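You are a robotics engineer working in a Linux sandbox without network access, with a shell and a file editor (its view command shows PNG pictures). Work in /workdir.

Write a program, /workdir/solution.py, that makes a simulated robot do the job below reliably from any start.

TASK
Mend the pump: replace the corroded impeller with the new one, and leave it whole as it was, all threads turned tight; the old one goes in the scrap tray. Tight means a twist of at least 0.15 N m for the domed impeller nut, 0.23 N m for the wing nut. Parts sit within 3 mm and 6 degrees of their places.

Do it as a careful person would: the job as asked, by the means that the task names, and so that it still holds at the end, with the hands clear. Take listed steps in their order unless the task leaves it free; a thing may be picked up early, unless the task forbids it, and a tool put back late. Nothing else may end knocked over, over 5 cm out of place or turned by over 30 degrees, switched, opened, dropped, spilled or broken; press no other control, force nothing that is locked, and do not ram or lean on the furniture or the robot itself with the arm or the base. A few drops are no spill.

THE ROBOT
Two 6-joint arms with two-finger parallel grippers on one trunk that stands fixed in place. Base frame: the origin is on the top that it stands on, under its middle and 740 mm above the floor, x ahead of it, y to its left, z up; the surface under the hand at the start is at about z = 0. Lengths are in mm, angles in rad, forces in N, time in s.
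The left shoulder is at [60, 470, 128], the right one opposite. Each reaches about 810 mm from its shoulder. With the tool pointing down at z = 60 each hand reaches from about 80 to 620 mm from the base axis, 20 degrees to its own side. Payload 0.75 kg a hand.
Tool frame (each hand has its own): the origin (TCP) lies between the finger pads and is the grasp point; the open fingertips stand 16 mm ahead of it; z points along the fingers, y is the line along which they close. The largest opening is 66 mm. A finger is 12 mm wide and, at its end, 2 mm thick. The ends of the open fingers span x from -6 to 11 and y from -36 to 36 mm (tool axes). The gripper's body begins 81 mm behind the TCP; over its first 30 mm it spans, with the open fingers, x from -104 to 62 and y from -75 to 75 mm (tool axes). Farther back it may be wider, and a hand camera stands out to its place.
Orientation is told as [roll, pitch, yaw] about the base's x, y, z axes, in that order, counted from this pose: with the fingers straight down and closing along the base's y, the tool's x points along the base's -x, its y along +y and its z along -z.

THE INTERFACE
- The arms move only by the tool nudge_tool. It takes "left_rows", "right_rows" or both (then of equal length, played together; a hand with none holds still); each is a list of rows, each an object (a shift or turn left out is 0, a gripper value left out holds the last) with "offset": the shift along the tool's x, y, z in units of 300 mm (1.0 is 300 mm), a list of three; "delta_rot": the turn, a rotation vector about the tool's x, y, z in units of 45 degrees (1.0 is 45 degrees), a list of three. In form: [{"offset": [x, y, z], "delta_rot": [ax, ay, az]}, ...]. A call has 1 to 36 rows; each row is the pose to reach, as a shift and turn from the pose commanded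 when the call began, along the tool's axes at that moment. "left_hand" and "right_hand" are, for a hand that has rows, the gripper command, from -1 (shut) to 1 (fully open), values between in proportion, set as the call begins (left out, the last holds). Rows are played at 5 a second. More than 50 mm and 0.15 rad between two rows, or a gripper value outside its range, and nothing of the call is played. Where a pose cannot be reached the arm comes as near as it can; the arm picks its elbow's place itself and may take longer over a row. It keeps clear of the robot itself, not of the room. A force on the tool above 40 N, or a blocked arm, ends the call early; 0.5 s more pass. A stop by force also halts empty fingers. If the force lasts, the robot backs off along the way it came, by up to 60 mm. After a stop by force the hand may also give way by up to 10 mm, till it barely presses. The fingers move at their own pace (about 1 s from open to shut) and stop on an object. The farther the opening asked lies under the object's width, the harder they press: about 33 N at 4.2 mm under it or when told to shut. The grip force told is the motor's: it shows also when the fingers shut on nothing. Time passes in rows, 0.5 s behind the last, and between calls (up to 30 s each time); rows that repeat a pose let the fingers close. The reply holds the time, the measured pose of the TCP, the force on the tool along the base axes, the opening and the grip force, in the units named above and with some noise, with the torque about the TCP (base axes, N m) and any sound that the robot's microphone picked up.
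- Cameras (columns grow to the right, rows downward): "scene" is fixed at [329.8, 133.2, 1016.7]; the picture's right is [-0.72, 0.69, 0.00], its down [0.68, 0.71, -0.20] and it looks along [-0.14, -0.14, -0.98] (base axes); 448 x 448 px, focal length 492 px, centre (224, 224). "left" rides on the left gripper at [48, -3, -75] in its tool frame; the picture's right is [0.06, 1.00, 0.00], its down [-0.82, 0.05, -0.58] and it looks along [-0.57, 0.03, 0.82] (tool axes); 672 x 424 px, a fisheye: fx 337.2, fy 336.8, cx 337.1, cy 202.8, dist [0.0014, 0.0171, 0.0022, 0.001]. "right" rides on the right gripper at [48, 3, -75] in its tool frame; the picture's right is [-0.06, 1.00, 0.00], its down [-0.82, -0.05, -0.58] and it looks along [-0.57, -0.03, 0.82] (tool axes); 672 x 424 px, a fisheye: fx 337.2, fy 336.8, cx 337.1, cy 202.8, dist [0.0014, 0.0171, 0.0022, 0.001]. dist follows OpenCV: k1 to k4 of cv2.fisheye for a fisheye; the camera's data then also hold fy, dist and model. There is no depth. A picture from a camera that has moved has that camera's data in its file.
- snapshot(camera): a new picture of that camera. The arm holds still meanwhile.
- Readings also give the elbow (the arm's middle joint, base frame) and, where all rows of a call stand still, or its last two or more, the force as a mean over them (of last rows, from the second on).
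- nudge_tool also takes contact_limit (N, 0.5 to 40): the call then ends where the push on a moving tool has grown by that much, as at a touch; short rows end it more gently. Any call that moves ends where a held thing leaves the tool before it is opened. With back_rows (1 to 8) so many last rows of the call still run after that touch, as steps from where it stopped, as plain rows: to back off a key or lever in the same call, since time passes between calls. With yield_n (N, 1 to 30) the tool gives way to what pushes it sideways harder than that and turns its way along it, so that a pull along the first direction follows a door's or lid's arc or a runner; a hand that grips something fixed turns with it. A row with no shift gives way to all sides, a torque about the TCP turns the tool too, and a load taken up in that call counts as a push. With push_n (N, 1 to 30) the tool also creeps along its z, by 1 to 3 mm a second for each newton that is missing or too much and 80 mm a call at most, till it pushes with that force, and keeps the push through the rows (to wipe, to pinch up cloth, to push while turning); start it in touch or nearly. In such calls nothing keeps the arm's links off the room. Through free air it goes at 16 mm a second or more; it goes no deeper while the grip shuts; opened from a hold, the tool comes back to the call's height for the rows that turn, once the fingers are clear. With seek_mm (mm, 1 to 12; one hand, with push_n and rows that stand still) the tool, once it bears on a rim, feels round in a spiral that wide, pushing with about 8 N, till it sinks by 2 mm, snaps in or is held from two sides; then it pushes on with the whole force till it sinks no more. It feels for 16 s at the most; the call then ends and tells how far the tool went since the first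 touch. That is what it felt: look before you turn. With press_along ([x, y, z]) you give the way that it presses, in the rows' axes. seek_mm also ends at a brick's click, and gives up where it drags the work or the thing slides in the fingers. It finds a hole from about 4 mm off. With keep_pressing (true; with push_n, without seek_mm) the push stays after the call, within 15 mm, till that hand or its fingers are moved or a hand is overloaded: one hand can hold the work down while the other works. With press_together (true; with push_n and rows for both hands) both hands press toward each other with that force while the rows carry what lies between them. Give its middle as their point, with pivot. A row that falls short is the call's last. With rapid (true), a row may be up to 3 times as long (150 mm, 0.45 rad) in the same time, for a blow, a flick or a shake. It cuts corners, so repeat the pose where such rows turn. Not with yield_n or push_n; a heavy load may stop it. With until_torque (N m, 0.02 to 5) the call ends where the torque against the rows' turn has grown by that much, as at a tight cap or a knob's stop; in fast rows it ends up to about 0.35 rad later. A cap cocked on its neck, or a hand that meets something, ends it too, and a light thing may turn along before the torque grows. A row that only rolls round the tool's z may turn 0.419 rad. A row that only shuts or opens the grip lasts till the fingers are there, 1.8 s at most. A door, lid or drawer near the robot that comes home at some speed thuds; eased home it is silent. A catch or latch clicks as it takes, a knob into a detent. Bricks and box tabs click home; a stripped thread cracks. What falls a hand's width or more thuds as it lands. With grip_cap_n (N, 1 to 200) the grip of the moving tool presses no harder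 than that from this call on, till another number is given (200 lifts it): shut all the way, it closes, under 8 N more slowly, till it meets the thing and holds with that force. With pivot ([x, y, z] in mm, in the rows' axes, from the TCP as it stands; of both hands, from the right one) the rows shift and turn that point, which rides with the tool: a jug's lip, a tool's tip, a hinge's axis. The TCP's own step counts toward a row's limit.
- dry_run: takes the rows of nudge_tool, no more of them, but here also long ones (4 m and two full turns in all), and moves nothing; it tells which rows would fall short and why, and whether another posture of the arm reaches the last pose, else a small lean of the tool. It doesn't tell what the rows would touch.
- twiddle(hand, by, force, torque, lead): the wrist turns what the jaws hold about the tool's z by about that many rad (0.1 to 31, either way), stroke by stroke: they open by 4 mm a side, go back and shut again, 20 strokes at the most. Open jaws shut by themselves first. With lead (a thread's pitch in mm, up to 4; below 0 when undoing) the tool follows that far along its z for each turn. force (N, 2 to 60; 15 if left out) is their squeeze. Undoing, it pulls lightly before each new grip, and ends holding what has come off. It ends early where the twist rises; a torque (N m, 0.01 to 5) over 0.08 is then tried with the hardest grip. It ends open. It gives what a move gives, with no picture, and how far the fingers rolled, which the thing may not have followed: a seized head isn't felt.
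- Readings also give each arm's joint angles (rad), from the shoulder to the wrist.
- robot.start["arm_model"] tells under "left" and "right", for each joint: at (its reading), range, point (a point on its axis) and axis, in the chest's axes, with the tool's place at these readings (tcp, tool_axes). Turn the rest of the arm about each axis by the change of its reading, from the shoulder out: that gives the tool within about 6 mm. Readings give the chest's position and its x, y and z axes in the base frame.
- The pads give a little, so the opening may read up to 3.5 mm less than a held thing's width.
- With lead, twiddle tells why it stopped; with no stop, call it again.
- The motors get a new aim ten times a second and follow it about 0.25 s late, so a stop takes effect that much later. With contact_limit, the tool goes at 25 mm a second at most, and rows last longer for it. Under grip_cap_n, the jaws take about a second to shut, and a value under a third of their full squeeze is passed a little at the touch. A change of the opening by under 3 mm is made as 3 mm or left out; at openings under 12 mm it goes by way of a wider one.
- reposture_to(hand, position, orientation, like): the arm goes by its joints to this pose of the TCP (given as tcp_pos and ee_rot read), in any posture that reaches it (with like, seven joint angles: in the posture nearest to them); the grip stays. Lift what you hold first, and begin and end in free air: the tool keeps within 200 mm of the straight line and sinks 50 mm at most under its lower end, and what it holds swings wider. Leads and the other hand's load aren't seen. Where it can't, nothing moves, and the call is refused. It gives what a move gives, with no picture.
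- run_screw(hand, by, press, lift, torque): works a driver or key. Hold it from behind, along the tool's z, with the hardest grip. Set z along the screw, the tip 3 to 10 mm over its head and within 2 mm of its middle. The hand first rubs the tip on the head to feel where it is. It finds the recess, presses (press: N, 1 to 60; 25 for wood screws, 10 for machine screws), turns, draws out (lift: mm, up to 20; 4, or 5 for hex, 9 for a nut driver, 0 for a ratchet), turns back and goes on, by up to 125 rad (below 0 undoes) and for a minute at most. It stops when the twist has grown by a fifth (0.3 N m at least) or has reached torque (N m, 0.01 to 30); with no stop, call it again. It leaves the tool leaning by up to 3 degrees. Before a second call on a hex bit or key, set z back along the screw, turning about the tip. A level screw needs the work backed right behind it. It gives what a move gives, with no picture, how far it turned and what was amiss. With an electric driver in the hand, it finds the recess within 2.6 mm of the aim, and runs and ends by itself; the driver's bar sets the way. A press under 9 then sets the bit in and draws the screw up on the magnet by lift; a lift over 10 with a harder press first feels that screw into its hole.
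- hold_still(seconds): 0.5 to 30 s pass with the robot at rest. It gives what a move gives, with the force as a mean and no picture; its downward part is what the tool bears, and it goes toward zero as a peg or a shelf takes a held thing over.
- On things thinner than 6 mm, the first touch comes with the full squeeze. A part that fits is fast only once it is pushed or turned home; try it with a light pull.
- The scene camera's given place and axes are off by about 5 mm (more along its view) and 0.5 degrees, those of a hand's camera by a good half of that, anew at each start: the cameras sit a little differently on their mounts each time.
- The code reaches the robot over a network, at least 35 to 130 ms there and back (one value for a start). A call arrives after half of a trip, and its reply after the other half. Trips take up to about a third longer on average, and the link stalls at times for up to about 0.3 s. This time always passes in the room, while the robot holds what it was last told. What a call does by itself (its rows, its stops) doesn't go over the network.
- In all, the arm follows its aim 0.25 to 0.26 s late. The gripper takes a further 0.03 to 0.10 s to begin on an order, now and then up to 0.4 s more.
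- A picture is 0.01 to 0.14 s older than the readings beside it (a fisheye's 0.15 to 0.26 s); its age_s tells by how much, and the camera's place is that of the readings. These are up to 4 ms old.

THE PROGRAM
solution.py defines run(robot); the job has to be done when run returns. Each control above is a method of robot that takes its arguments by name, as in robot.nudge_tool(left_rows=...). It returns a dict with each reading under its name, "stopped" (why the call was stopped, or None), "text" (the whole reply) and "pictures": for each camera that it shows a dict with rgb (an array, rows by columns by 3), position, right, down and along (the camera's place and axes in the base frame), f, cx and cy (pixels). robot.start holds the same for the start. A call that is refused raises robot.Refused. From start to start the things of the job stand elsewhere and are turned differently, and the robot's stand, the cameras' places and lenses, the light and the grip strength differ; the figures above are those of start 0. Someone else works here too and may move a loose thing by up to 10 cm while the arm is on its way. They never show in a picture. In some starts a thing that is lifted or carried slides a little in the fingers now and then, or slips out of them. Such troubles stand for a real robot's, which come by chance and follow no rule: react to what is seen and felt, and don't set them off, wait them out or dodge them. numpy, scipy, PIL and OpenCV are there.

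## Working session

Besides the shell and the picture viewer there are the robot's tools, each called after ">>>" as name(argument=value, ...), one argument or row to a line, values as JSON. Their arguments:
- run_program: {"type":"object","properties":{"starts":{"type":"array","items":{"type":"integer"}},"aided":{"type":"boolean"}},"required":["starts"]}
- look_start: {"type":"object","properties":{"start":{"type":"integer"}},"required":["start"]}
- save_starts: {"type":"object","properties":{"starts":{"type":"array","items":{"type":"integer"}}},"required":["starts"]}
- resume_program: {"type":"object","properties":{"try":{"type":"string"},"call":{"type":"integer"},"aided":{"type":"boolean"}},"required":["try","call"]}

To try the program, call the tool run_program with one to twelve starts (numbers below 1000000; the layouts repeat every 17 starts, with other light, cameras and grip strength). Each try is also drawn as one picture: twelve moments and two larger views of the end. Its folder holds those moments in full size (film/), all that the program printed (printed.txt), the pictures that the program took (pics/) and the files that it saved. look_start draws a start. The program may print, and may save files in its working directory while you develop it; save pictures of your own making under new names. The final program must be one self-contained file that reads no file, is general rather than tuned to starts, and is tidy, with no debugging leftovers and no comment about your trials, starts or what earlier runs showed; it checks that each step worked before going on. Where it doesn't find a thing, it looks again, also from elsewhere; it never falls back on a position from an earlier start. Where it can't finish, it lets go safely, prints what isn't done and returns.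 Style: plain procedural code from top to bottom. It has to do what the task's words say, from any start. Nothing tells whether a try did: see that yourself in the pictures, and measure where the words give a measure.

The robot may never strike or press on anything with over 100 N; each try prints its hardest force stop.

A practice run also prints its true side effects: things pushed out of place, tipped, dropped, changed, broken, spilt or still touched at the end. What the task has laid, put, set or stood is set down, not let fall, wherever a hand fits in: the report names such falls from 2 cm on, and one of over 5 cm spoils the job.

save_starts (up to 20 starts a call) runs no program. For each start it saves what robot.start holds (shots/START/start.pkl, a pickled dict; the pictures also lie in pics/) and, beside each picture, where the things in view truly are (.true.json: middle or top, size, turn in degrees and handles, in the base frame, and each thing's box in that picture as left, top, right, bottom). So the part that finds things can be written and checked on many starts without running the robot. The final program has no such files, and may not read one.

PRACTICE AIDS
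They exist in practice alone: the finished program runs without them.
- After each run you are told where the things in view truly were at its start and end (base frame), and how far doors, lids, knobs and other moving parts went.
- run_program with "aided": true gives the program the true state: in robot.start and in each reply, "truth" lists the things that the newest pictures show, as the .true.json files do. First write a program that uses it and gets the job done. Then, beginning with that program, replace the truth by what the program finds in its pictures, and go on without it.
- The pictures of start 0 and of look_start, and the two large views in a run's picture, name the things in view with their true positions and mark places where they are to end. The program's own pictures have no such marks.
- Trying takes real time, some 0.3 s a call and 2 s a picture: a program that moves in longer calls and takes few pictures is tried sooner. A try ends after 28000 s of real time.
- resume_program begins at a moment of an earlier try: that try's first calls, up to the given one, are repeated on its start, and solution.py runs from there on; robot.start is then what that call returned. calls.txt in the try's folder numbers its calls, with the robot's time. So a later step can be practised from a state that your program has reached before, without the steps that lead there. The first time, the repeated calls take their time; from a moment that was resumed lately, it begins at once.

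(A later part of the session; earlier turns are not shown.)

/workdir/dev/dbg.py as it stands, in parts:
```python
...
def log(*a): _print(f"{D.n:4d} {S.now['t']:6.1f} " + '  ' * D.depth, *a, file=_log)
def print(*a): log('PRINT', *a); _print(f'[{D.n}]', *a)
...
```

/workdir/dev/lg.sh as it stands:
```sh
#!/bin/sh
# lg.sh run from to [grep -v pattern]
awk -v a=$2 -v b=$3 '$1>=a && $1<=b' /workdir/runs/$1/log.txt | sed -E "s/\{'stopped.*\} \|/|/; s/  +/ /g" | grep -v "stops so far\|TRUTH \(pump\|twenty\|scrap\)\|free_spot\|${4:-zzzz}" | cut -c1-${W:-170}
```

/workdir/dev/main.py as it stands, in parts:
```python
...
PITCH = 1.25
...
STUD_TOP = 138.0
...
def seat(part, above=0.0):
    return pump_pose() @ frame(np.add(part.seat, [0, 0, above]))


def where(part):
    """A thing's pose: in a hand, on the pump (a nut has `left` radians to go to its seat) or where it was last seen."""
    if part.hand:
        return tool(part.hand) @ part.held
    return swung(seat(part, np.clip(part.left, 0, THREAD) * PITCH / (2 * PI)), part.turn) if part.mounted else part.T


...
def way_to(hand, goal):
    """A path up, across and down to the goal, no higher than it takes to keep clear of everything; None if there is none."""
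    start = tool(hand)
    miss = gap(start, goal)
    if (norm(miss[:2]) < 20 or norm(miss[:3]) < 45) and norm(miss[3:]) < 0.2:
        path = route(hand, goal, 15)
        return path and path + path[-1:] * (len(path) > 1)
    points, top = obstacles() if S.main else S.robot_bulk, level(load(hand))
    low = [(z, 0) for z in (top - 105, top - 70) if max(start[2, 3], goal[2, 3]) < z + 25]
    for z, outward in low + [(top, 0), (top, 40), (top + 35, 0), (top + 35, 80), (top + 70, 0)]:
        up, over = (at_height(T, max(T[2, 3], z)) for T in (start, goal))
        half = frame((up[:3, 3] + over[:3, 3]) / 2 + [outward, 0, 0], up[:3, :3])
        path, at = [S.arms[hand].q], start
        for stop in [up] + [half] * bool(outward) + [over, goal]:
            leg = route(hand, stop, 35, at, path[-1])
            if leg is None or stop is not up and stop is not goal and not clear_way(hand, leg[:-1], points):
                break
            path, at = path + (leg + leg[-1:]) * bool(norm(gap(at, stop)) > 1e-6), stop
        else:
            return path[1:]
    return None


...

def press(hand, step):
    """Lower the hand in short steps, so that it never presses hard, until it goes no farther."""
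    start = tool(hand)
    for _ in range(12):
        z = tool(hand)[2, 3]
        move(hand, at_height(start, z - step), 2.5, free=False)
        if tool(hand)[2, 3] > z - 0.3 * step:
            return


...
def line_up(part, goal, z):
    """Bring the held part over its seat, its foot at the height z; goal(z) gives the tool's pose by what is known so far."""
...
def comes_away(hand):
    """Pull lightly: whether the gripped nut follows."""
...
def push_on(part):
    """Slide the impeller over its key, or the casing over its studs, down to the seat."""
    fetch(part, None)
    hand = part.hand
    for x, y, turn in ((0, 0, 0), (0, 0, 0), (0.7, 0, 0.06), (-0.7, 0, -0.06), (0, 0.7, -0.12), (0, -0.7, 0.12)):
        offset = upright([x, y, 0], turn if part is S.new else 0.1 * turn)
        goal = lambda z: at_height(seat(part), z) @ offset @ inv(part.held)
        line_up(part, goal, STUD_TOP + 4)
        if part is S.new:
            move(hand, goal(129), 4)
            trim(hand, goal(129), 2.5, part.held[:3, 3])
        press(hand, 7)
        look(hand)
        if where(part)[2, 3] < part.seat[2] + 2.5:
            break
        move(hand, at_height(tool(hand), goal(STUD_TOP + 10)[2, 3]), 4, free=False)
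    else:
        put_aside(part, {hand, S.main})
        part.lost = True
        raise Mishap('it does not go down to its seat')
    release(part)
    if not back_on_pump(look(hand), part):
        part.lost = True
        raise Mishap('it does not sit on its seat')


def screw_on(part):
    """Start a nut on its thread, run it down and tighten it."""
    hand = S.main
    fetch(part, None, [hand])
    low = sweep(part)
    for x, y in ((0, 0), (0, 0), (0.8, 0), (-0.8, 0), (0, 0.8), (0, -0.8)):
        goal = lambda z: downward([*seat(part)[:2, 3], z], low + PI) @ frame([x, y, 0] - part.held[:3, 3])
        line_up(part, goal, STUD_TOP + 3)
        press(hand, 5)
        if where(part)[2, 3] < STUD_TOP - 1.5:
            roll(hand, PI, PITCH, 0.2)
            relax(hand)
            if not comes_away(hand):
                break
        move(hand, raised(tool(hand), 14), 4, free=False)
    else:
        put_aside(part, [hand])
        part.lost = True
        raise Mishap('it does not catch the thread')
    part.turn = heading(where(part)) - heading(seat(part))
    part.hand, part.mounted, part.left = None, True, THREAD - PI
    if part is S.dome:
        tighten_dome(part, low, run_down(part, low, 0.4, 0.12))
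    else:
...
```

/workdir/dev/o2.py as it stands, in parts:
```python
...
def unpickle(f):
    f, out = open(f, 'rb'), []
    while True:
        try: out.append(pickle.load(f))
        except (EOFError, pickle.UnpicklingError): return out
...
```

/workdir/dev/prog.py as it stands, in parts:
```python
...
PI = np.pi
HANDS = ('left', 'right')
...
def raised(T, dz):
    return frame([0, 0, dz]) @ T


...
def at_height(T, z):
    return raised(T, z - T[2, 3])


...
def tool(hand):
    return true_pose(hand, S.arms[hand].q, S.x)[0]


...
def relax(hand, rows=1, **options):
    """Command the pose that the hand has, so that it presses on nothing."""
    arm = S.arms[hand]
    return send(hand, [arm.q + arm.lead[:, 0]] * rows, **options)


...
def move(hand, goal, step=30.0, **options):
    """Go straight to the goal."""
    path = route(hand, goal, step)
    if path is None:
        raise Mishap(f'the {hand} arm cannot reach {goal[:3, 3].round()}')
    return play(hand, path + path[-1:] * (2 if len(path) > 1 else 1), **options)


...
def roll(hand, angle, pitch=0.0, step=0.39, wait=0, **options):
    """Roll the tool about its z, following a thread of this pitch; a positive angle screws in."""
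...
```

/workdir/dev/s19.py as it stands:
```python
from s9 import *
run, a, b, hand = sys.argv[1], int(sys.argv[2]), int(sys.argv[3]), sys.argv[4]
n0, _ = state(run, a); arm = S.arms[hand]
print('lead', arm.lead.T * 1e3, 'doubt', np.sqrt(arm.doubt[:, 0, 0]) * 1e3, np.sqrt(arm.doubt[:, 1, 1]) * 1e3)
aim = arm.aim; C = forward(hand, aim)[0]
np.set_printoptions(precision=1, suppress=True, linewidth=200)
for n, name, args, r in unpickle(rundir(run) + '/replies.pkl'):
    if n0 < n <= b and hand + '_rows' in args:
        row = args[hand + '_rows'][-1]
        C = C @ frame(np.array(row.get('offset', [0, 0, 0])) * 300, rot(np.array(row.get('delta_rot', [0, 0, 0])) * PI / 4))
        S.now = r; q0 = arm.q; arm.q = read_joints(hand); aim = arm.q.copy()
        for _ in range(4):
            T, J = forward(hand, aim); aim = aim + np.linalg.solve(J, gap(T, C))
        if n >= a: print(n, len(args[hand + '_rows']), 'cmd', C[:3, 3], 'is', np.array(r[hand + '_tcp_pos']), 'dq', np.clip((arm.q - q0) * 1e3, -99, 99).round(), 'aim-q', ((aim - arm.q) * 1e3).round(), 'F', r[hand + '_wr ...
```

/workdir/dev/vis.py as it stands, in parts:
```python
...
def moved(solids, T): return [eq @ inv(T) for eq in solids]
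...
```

```bash
cd /workdir/dev; W=200 ./lg.sh 038_start28 533 1170 "TRUTH \(new\|dome\|corr\)\|n 0 \[" | grep "press right 5\|comes_away\|PRINT\|< line_up" | sed -E 's/yaw.*F/F/; s/T \[.*//' | cut -c1-120 | head -120;  python s19.py 038_start28 533 545 right; W=200 ./lg.sh 038_start28 533 540 | grep TRUTH
```

```text
 534 920.2 - press right 5 => None | r [145.6 36.6 154.5] F [1.1, -1.8, 10.3] 
 545 930.7 < line_up => None [-0.5 -0.7 12.9] yaw -120.2 lean 1.3
 546 932.3 - press right 5 => None | r [145.7 38. 157.1] F [0.6, 0.7, 4.3] 
 558 949.0 PRINT Mishap: it does not catch the thread.
 593 1017.8 < line_up => None [ 0.5 0.1 15.4] yaw -104.4 lean 1.7
 595 1021.0 - press right 5 => None | r [145.7 39. 158. ] F [0.0, -2.5, 3.8] 
 605 1030.3 < line_up => None [-0.7 -0.6 11.3] yaw -104.8 lean 2.0
 606 1031.9 - press right 5 => None | r [146. 37.6 155.8] F [0.7, 1.1, 1.4] 
 616 1041.2 < line_up => None [ 0.5 -1.3 13.5] yaw -104.5 lean 0.2
 617 1042.8 - press right 5 => None | r [146.2 38.7 158.6] F [0.7, 2.5, 0.5] 
 630 1055.4 < line_up => None [-1. -0.9 12.1] yaw -104.7 lean 0.9
 631 1057.0 - press right 5 => None | r [146.3 37.5 156.5] F [0.9, 0.1, -0.8] 
 638 1063.4 < line_up => None [-1.3 0.3 13. ] yaw -104.4 lean 1.0
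 640 1066.6 - press right 5 => None | r [145.9 37.3 155.9] F [0.3, -0.8, 10.2] 
 646 1072.4 < line_up => None [ 1.2 -0.1 13.7] yaw -104.4 lean 0.2
 647 1074.0 - press right 5 => None | r [145.3 39.7 159.6] F [1.3, 3.1, 3.5] 
 659 1090.8 PRINT Mishap: it does not catch the thread.
 684 1131.2 < line_up => None [ 0.2 0.3 13.5] yaw 90.3 lean 0.5
 685 1132.7 - press right 5 => None | r [144.5 38.7 158.4] F [0.2, 3.8, 1.3] 
 692 1139.5 < line_up => None [-0.6 -0.2 12.8] yaw 90.4 lean 0.5
 694 1142.6 - press right 5 => None | r [145.4 38.1 155.8] F [0.6, -1.7, 7.3] 
 702 1150.2 < line_up => None [ 0.2 -1.1 13.7] yaw 90.3 lean 0.6
 703 1151.7 - press right 5 => None | r [145.2 38.7 158.4] F [-0.7, 2.6, 3.2] 
 709 1157.4 < line_up => None [-0. 0.3 14.4] yaw 90.4 lean 0.6
 711 1160.5 - press right 5 => None | r [145.1 38.1 156.3] F [0.5, -0.3, 2.9] 
 721 1170.2 < line_up => None [-0.8 0.2 14.2] yaw 90.4 lean 0.7
 724 1175.0 - press right 5 => None | r [145.4 37.8 156. ] F [-0.5, -0.6, 4.9] 
 730 1180.9 < line_up => None [ 1.2 -0.2 12.9] yaw 90.3 lean 0.9
 731 1182.5 - press right 5 => None | r [144.8 39.3 159. ] F [0.0, 0.6, 4.4] 
 743 1200.0 PRINT Mishap: it does not catch the thread.
 763 1243.8 < line_up => None [ 0.3 0.5 14.6] yaw 88.7 lean 1.2
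 764 1245.4 - press right 5 => None | r [143.6 39.7 156.4] F [0.8, 3.4, 2.6] 
 771 1252.4 < line_up => None [ 0.1 -0.4 14.7] yaw 88.3 lean 1.3
 772 1254.0 - press right 5 => None | r [144.3 39.3 155.6] F [1.0, 2.6, 1.3] 
 782 1263.5 < line_up => None [-0.5 -1.6 12.7] yaw 88.8 lean 1.1
 784 1266.7 - press right 5 => None | r [145.2 37.9 152.6] F [-0.6, -2.3, 10.6] 
 790 1272.3 < line_up => None [-0.4 0.8 14.3] yaw 89.1 lean 1.0
 791 1273.9 - press right 5 => None | r [143. 38.6 156.2] F [1.3, 3.0, 4.3] 
 797 1279.4 < line_up => None [-0.8 0.2 13.4] yaw 90.0 lean 0.7
 799 1282.6 - press right 5 => None | r [145.1 37.9 152.8] F [-0.4, -2.0, 6.9] 
 805 1288.1 < line_up => None [ 0.7 0.4 14.8] yaw 90.0 lean 1.3
 806 1289.6 - press right 5 => None | r [143.8 39.2 156.3] F [1.4, 2.5, 3.2] 
 819 1307.7 PRINT Mishap: it does not catch the thread.
 844 1356.2 < line_up => None [ 0.3 0.2 13.6] yaw 90.2 lean 0.6
 846 1359.3 - press right 5 => None | r [146.5 37.7 156.5] F [-0.3, -0.1, 8.5] 
 856 1369.1 < line_up => None [ 0.1 -0.1 14.7] yaw 89.7 lean 0.9
 858 1372.3 - press right 5 => None | r [146.7 38.1 157. ] F [1.8, 1.4, 2.5] 
 867 1381.3 < line_up => None [-0.2 -0.1 13.4] yaw 90.1 lean 0.8
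 869 1384.5 - press right 5 => None | r [146.4 37.9 156.6] F [0.8, -1.1, 9.8] 
 875 1390.3 < line_up => None [-0. 0.6 16.1] yaw 90.0 lean 0.2
 878 1395.1 - press right 5 => None | r [146.6 37.8 156.8] F [0.5, -2.1, 11.1] 
 884 1400.6 < line_up => None [-0.9 0.3 13.5] yaw 89.8 lean 1.0
 886 1403.8 - press right 5 => None | r [146.3 37.7 157.1] F [0.6, 2.4, 1.6] 
 892 1409.3 < line_up => None [ 0.7 0.2 14.4] yaw 89.7 lean 0.4
 893 1410.9 - press right 5 => None | r [145.8 39.2 159.4] F [0.0, 1.9, 4.1] 
 905 1427.7 PRINT Mishap: it does not catch the thread.
 930 1469.6 < line_up => None [ 0.2 -0.1 14.3] yaw 90.9 lean 1.1
 933 1474.3 - press right 5 => None | r [144.7 37.8 155.3] F [0.7, -2.2, 9.5] 
 939 1479.8 < line_up => None [ 0.3 0.3 15. ] yaw 90.5 lean 0.3
 942 1484.6 - press right 5 => None | r [144.8 37.9 155.6] F [0.7, -2.6, 10.6] 
 948 1490.1 < line_up => None [ 0.3 -0.8 13.3] yaw 90.4 lean 0.8
 950 1493.4 - press right 5 => None | r [145. 37.8 155.6] F [0.5, -1.4, 9.8] 
 960 1502.8 < line_up => None [-0.6 1.5 15. ] yaw 90.5 lean 1.1
 961 1504.3 - press right 5 => None | r [142.1 38.3 159.7] F [0.8, 4.8, 2.7] 
 968 1510.8 < line_up => None [-0.9 -0.4 13. ] yaw 90.4 lean 0.3
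 970 1513.9 - press right 5 => None | r [144.8 37.9 155.7] F [0.0, 0.1, 10.0] 
 978 1521.3 < line_up => None [ 1.2 -0.5 13.6] yaw 90.6 lean 1.2
 979 1522.9 - press right 5 => None | r [144. 39.1 158.6] F [0.7, 1.8, 1.3] 
 991 1539.6 PRINT Mishap: it does not catch the thread.
1018 1590.3 < line_up => None [-0.4 -0.7 13.6] yaw 90.1 lean 1.1
1020 1593.5 - press right 5 => None | r [145.8 37.9 152.4] F [0.0, -0.6, 10.5] 
1030 1603.6 < line_up => None [-0.1 0.8 13.5] yaw 90.5 lean 0.9
1031 1605.1 - press right 5 => None | r [144.3 38.9 155.2] F [2.5, 1.9, 2.5] 
1037 1610.6 < line_up => None [ 0.4 -0.9 13.6] yaw 90.5 lean 0.9
1038 1612.2 - press right 5 => None | r [145.4 39.6 155. ] F [0.5, 3.1, 1.8] 
1044 1617.6 < line_up => None [ 0. 0.9 14.5] yaw 90.4 lean 1.1
1046 1620.8 - press right 5 => None | r [145.4 37.9 152.4] F [0.6, -0.6, 8.7] 
1055 1629.2 < line_up => None [-0.2 0.1 15.1] yaw 89.6 lean 1.1
1058 1634.0 - press right 5 => None | r [145.3 37.8 152.6] F [0.4, -2.5, 5.3] 
1064 1639.5 < line_up => None [ 0.8 0.1 13.7] yaw 89.5 lean 0.6
1066 1642.6 - press right 5 => None | r [145.4 37.7 152.6] F [-0.3, -1.7, 8.8] 
1078 1659.1 PRINT Mishap: it does not catch the thread.
1100 1703.8 < line_up => None [-0.6 -0.2 13.7] yaw 91.7 lean 0.5
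1103 1708.6 - press right 5 => None | r [146.9 38. 155.5] F [0.9, -2.5, 6.7] 
1109 1714.4 < line_up => None [-0.1 -0.1 13.1] yaw 91.8 lean 1.0
1110 1716.0 - press right 5 => None | r [146.1 38.4 157.7] F [1.3, 3.2, 2.4] 
1120 1725.4 < line_up => None [-0.8 -0.9 12. ] yaw 91.9 lean 0.7
1122 1728.5 - press right 5 => None | r [147.3 38.3 155.6] F [0.0, -1.4, 7.2] 
1129 1735.4 < line_up => None [ 0.4 0.5 14.1] yaw 92.0 lean 1.1
1130 1737.0 - press right 5 => None | r [145.6 38.8 158.6] F [1.3, 3.6, 1.5] 
1139 1745.3 < line_up => None [-1.1 -0.2 14.4] yaw 91.9 lean 1.1
1141 1748.5 - press right 5 => None | r [146.7 38. 155.5] F [0.9, -1.3, 9.4] 
1154 1760.9 < line_up => None [-0.4 -1.4 12. ] yaw 91.4 lean 0.3
1155 1762.5 - press right 5 => None | r [146.9 37.8 155.9] F [1.0, -0.7, 3.4] 
1167 1779.1 PRINT Mishap: it does not catch the thread.
1167 1779.1 PRINT Stopped: it went wrong too often. Not done: screw a wing nut on; screw a wing nut on.
lead [[ -0.98  -1.14 -11.95   7.29  10.07  -2.66]
 [  4.26  10.6    7.56   1.53   1.89   6.03]] doubt [1.57 1.29 1.31 8.14 1.29 1.5 ] [0.2  0.16 0.27 0.14 0.14 0.21]
533 5 cmd [135.7  34.8 151.9] is [140.   33.5 155.5] dq [-2. -1.  8.  2. -4. -1.] aim-q [ 4.  5.  5. 12. -7.  4.] F [0.5, -1.0, 9.4]
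534 5 cmd [136.9  34.6 149.7] is [140.   33.5 155.4] dq [ 1. -2.  5. -2. -5.  3.] aim-q [ 2.  7.  7. 10. -9.  3.] F [1.1, -1.8, 10.3]
535 6 cmd [137.1  35.6 173.8] is [138.9  34.3 167.2] dq [  2.  12. -60.   1.  55.   3.] aim-q [  0.  -5. -13.   9.   5.  -0.] F [-0.4, -1.4, -1.4]
536 2 cmd [142.1  37.  175.9] is [139.2  35.6 172.2] dq [  0.  -0. -17.  -1.   8.  -8.] aim-q [ -9.   7. -24.  10.  14.  -8.] F [-1.0, -3.8, -1.3]
538 2 cmd [142.   35.5 162. ] is [139.6  36.5 161.4] dq [ -0.   1.  34.  -0. -35.  -2.] aim-q [ -9.   5. -10.  10.  13.  -6.] F [0.6, 1.4, 0.0]
540 2 cmd [141.3  35.5 159. ] is [139.2  36.7 160.5] dq [-1.  1.  2.  5. -3.  6.] aim-q [-8.  4. -2.  9.  7.  1.] F [-0.4, 0.6, 0.4]
541 2 cmd [141.7  33.8 159. ] is [140.2  33.8 158.9] dq [-0.  1.  4. -7. 10. -0.] aim-q [-8.  4. -6. 12.  5.  1.] F [0.2, -1.2, -0.6]
542 2 cmd [141.3  35.2 159. ] is [140.1  34.9 158.8] dq [ 0.  2. -3.  1. -2.  0.] aim-q [-8.  2. -3. 14.  1.  1.] F [-0.6, 0.1, 0.7]
543 2 cmd [141.2  35.2 159. ] is [140.2  34.9 158.6] dq [-0.  0.  1. -0. -1. -0.] aim-q [-8.  2. -4. 15.  2.  1.] F [-0.3, -0.3, 0.6]
544 2 cmd [141.1  35.5 159.1] is [140.2  34.8 158.5] dq [-0. -0.  1. -0. -1. -0.] aim-q [-8.  2. -5. 16.  1.  1.] F [-0.8, -0.5, 0.5]
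545 2 cmd [141.   35.9 159.1] is [140.1  35.  158.3] dq [ 0.  1. -1.  0. -0.  2.] aim-q [-8.  2. -5. 16. -0. -1.] F [0.2, -3.0, -0.8]
 533 917.1 TRUTH wing nut (140.0, 38.0, 145.0, -31.0, 0)
 535 920.2 TRUTH wing nut (139.0, 39.0, 157.0, -31.0, 0)
 536 922.0 TRUTH wing nut (139.0, 40.0, 162.0, -30.0, 1)
 537 923.0 TRUTH wing nut (207.0, -306.0, 11.0, -121.0, 0)
 538 923.0 TRUTH wing nut (139.0, 41.0, 151.0, -30.0, 1)
 540 924.3 TRUTH wing nut (139.0, 41.0, 150.0, -31.0, 1)
```

```bash
cd /workdir/dev; cat > s20.py <<'EOF'
from o2 import *
import re
out = {}
for d in sorted(glob.glob('/workdir/runs/' + sys.argv[1])):
    R = {n: r for n, name, a, r in unpickle(d + '/replies.pkl')}; step = 0
    for l in open(d + '/log.txt'):
        if '==== step' in l: step = int(l.split('step')[1].split()[0])
        m = re.match(r'\s*(\d+) .*comes_away (\w+) => (\w+)', l)
        if m:
            n, h, res = int(m[1]), m[2], m[3] == 'True'; n -= not res
            out.setdefault((step > 6, res), []).append((round(R[n][h + '_tcp_pos'][2] - R[n - 1][h + '_tcp_pos'][2], 1), R[n][h + '_wrist_force'][2]))
for k, v in out.items(): print('screwing on' if k[0] else 'undoing', k[1], len(v), sorted(v), '\n')
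EOF
python s20.py '03[48]_*'
```

```text
undoing True 54 [(1.7, -1.8), (1.7, -1.3), (1.8, -1.5), (1.8, 0.1), (1.9, -1.5), (1.9, -1.0), (2.0, -1.6), (2.0, -1.0), (2.0, -0.8), (2.1, -1.7), (2.1, -1.5), (2.2, -1.1), (2.2, -1.1), (2.3, -1.5), (2.3, -1.1), (2.4, -2.1), (2.5, -2.9), (2.5, -1.8), (2.5, -0.9), (2.6, -1.6), (2.6, -0.5), (2.6, -0.3), (2.7, -1.9), (2.7, -1.6), (2.8, -2.3), (2.8, -1.0), (2.9, -2.3), (2.9, -1.0), (3.0, -1.6), (3.0, 0.2), (3.1, -2.3), (3.2, -1.4), (3.3, -1.5), (3.3, -0.8), (3.5, -1.5), (3.6, -0.9), (3.6, -0.9), (3.7, -1.5), (3.7, -0.5), (3.8, -0.7), (3.9, -1.3), (4.2, -1.8), (4.2, -0.8), (4.3, -1.7), (4.3, -1.5), (4.3, -1.2), (4.3, 0.1), (4.4, -1.9), (4.5, -2.1), (4.5, -1.3), (4.7, -1.8), (4.9, -1.8), (5.0, -0.6), (5.4, -1.0)] 

screwing on False 51 [(-0.1, -15.6), (-0.1, -14.3), (0.0, -19.7), (0.0, -19.7), (0.0, -17.7), (0.0, -17.5), (0.0, -16.6), (0.0, -16.1), (0.0, -16.0), (0.0, -15.9), (0.0, -15.7), (0.0, -15.7), (0.0, -15.5), (0.0, -15.2), (0.0, -14.7), (0.0, -14.5), (0.0, -14.2), (0.0, -14.1), (0.0, -13.9), (0.0, -13.8), (0.0, -13.6), (0.0, -13.1), (0.0, -13.0), (0.0, -12.2), (0.0, -12.0), (0.0, -11.7), (0.0, -9.6), (0.0, -8.5), (0.0, -8.4), (0.0, -8.2), (0.0, -4.9), (0.1, -17.5), (0.1, -17.3), (0.1, -16.7), (0.1, -15.9), (0.1, -15.6), (0.1, -15.4), (0.1, -14.9), (0.1, -14.5), (0.1, -14.5), (0.1, -13.3), (0.1, -13.1), (0.1, -12.8), (0.1, -12.3), (0.1, -11.0), (0.1, -10.8), (0.1, -10.1), (0.1, -9.9), (0.1, -9.1), (0.1, -8.8), (0.1, -6.7)] 

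undoing False 42 [(-0.1, -14.4), (-0.1, -11.8), (-0.1, -9.9), (0.0, -15.9), (0.0, -15.0), (0.0, -14.8), (0.0, -14.6), (0.0, -12.9), (0.0, -12.8), (0.0, -12.6), (0.0, -12.6), (0.0, -11.2), (0.0, -10.9), (0.0, -10.8), (0.0, -9.4), (0.0, -8.7), (0.0, -7.4), (0.0, -5.9), (0.1, -13.8), (0.1, -13.6), (0.1, -12.7), (0.1, -12.6), (0.1, -11.1), (0.1, -10.8), (0.1, -10.4), (0.1, -10.4), (0.1, -9.9), (0.1, -9.5), (0.1, -9.2), (0.1, -9.2), (0.1, -8.6), (0.1, -8.2), (0.1, -5.8), (0.1, -5.6), (1.2, -0.4), (1.3, -0.4), (1.3, 0.7), (1.4, -0.6), (1.4, 0.2), (1.5, -1.7), (1.6, -1.0), (1.6, -0.7)] 
```

```bash
cd /workdir/dev; python - <<'EOF'
s = open('main.py').read()
def rep(a, b, n=1):
    global s
    assert s.count(a) == n, (a, s.count(a))
    s = s.replace(a, b)
rep('''def press(hand, step):
    """Lower the hand in short steps, so that it never presses hard, until it goes no farther."""
    start = tool(hand)
    for _ in range(12):
        z = tool(hand)[2, 3]
        move(hand, at_height(start, z - step), 2.5, free=False)
        if tool(hand)[2, 3] > z - 0.3 * step:
            return
''', '''def urge(hand, start, step):
    """Send the hand up or down by a step, and farther while it neither moves nor feels a force; whether it has moved."""
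    z = tool(hand)[2, 3]
    for share in (1, 1.6, 2.2):
        force = move(hand, at_height(start, z + share * step), 2.5, free=False)[hand + '_wrist_force'][2]
        if (tool(hand)[2, 3] - z) / step > 0.33:
            return True
        if force * np.sign(step) < -6.5:
            break
    return False


def press(hand, step):
    """Lower the hand in short steps, so that it never presses hard, until it goes no farther."""
    start = tool(hand)
    for _ in range(14):
        if not urge(hand, start, -step):
            return
''')
rep('''    start = tool(hand)
    move(hand, raised(start, 3), 3, free=False)
    if tool(hand)[2, 3] > start[2, 3] + 1.6:
        return True
    relax(hand)
    return False
''', '''    free = urge(hand, tool(hand), 3)
    if not free:
        relax(hand)
    return free
''')
rep('''        line_up(part, goal, STUD_TOP + 3)
        press(hand, 5)
        if where(part)[2, 3] < STUD_TOP - 1.5:
            roll(hand, PI, PITCH, 0.2)
            relax(hand)
            if not comes_away(hand):
                break
        move(hand, raised(tool(hand), 14), 4, free=False)
''', '''        line_up(part, goal, STUD_TOP + 4)
        press(hand, 5)
        roll(hand, PI, PITCH, 0.2)
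        relax(hand)
        if not comes_away(hand):
            break
        move(hand, raised(tool(hand), 14), 4, free=False)
''')
rep('if where(part)[2, 3] < part.seat[2] + 2.5:', 'if where(part)[2, 3] < part.seat[2] + 4.5:')
open('main.py', 'w').write(s)
EOF
cat > s21.py <<'EOF'
from o2 import *
for d in sorted(glob.glob('/workdir/runs/' + sys.argv[1])):
    F = sorted(((round(float(norm(r[h + '_wrist_force'])), 0), n) for n, name, a, r in unpickle(d + '/replies.pkl') for h in HANDS if h + '_wrist_force' in r), reverse=True)
    print(d.split('/')[-1], F[:6])
EOF
python s21.py '038_*'; grep -h "press.*7 =>" ../runs/038_*/log.txt | sed -E 's/ +/ /g; s/yaw.*F/F/; s/T \[.*//' | head -50; for k in 27 28 29 30 32 41 34 35 36 37 40 43; do echo $k $(grep -c "> line_up" ../runs/038_start$k/log.txt); done | tr '\n' ';'
```

```text
038_start27 [(23.0, 322), (23.0, 120), (20.0, 602), (16.0, 515), (16.0, 298), (15.0, 385)]
038_start28 [(23.0, 202), (21.0, 1163), (21.0, 299), (20.0, 987), (20.0, 655), (20.0, 554)]
038_start29 [(23.0, 111), (21.0, 287), (18.0, 110), (15.0, 422), (15.0, 286), (13.0, 692)]
038_start30 [(29.0, 276), (24.0, 302), (23.0, 107), (22.0, 275), (18.0, 274), (18.0, 198)]
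038_start32 [(23.0, 105), (22.0, 276), (20.0, 199), (19.0, 301), (18.0, 627), (15.0, 173)]
038_start34 [(22.0, 292), (22.0, 217), (20.0, 194), (17.0, 588), (15.0, 500), (15.0, 122)]
038_start35 [(23.0, 250), (21.0, 167), (18.0, 332), (18.0, 189), (17.0, 270), (17.0, 96)]
038_start36 [(22.0, 269), (21.0, 174), (19.0, 195), (16.0, 561), (16.0, 98), (15.0, 157)]
038_start37 [(22.0, 254), (22.0, 95), (21.0, 169), (17.0, 545), (17.0, 332), (16.0, 454)]
038_start40 [(24.0, 101), (22.0, 257), (22.0, 192), (16.0, 557), (16.0, 461), (15.0, 154)]
038_start41 [(34.0, 109), (23.0, 279), (23.0, 108), (22.0, 281), (22.0, 217), (22.0, 107)]
038_start43 [(23.0, 165), (22.0, 261), (19.0, 190), (15.0, 552), (15.0, 550), (15.0, 101)]
 356 666.6 - press left 7 => None | l [162.1 67. 135.7] F [0.2, 2.7, 9.4] 
 485 886.5 - press left 7 => None | l [158.7 70.4 146.8] F [-0.3, 1.1, 10.3] 
 345 642.6 - press right 7 => None | r [146.7 -22.1 139.3] F [1.0, -4.2, 12.8] 
 473 848.2 - press right 7 => None | r [147.7 -21.3 145.8] F [-0.1, -2.2, 9.4] 
 359 673.4 - press left 7 => None | l [141.7 -17.7 138.1] F [0.1, 2.8, 10.9] 
 377 695.1 - press left 7 => None | l [142.1 -17.6 137.5] F [-0.8, 3.3, 6.3] 
 394 715.6 - press left 7 => None | l [142. -17.3 137.2] F [-1.6, 2.8, 10.7] 
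 530 932.4 - press right 7 => None | r [136.1 -20.2 147.7] F [-0.9, -2.4, 11.7] 
 331 636.1 - press left 7 => None | l [168.8 68. 138.1] F [-0.8, 2.6, 12.7] 
 451 837.1 - press left 7 => None | l [171.8 70.4 146.8] F [-0.2, 3.7, 13.0] 
 333 634.7 - press right 7 => None | r [161.9 70.2 150. ] F [-0.1, 0.4, 0.0] 
 356 661.7 - press right 7 => None | r [161.4 70.3 136. ] F [-0.8, -4.9, 8.6] 
 482 863.5 - press left 7 => None | l [166.2 72.7 147.8] F [-0.2, -0.2, 9.1] 
 351 658.4 - press right 7 => None | r [136.2 -66.7 141. ] F [-1.8, -2.7, 13.4] 
 475 864.3 - press right 7 => None | r [139.2 -68. 149.7] F [0.1, -1.6, 10.9] 
 303 594.5 - press left 7 => None | l [161.9 70.5 138. ] F [1.4, 2.4, 11.0] 
 430 798.4 - press left 7 => None | l [162.7 72.4 146. ] F [-0.4, 1.2, 10.1] 
 326 633.5 - press left 7 => None | l [147.3 -20.5 138.6] F [1.2, 3.9, 9.8] 
 444 832.7 - press right 7 => None | r [150. -21. 146.5] F [1.5, 0.7, 11.5] 
 307 606.0 - press right 7 => None | r [164.1 68.6 136.2] F [0.5, -4.0, 9.0] 
 426 808.9 - press left 7 => None | l [167.3 67.7 146.1] F [-0.8, 1.8, 11.3] 
 315 618.0 - press right 7 => None | r [171.6 64.7 133.9] F [1.6, 0.1, 2.9] 
 433 811.5 - press left 7 => None | l [167.8 70.6 147.8] F [-1.0, -0.3, 10.3] 
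 330 628.3 - press right 7 => None | r [164.8 64.6 146.8] F [-0.3, 1.7, 0.2] 
 348 649.7 - press right 7 => None | r [164.9 66.1 137.5] F [-1.3, -6.0, 10.4] 
 465 850.4 - press left 7 => None | l [164.5 68. 145.7] F [0.5, 2.5, 12.2] 
 318 624.1 - press right 7 => None | r [147.9 -69. 137.3] F [-2.4, -4.5, 12.0] 
 441 819.9 - press right 7 => None | r [150.4 -68.9 148. ] F [-1.1, -2.5, 11.1] 
27 5;28 51;29 10;30 6;32 7;41 6;34 5;35 5;36 5;37 5;40 5;43 5;
```

```bash
cd /workdir/dev && cat build.sh && wc -l core.py main.py dbg.py
```

```text
#!/bin/sh
# build.sh [dbg [experiment]]
cd /workdir
cat dev/core.py dev/main.py > dev/prog.py
if [ -n "$1" ]; then cat dev/prog.py dev/dbg.py $2 > solution.py; else cp dev/prog.py solution.py; fi
  659 core.py
 1117 main.py
   97 dbg.py
 1873 total
```

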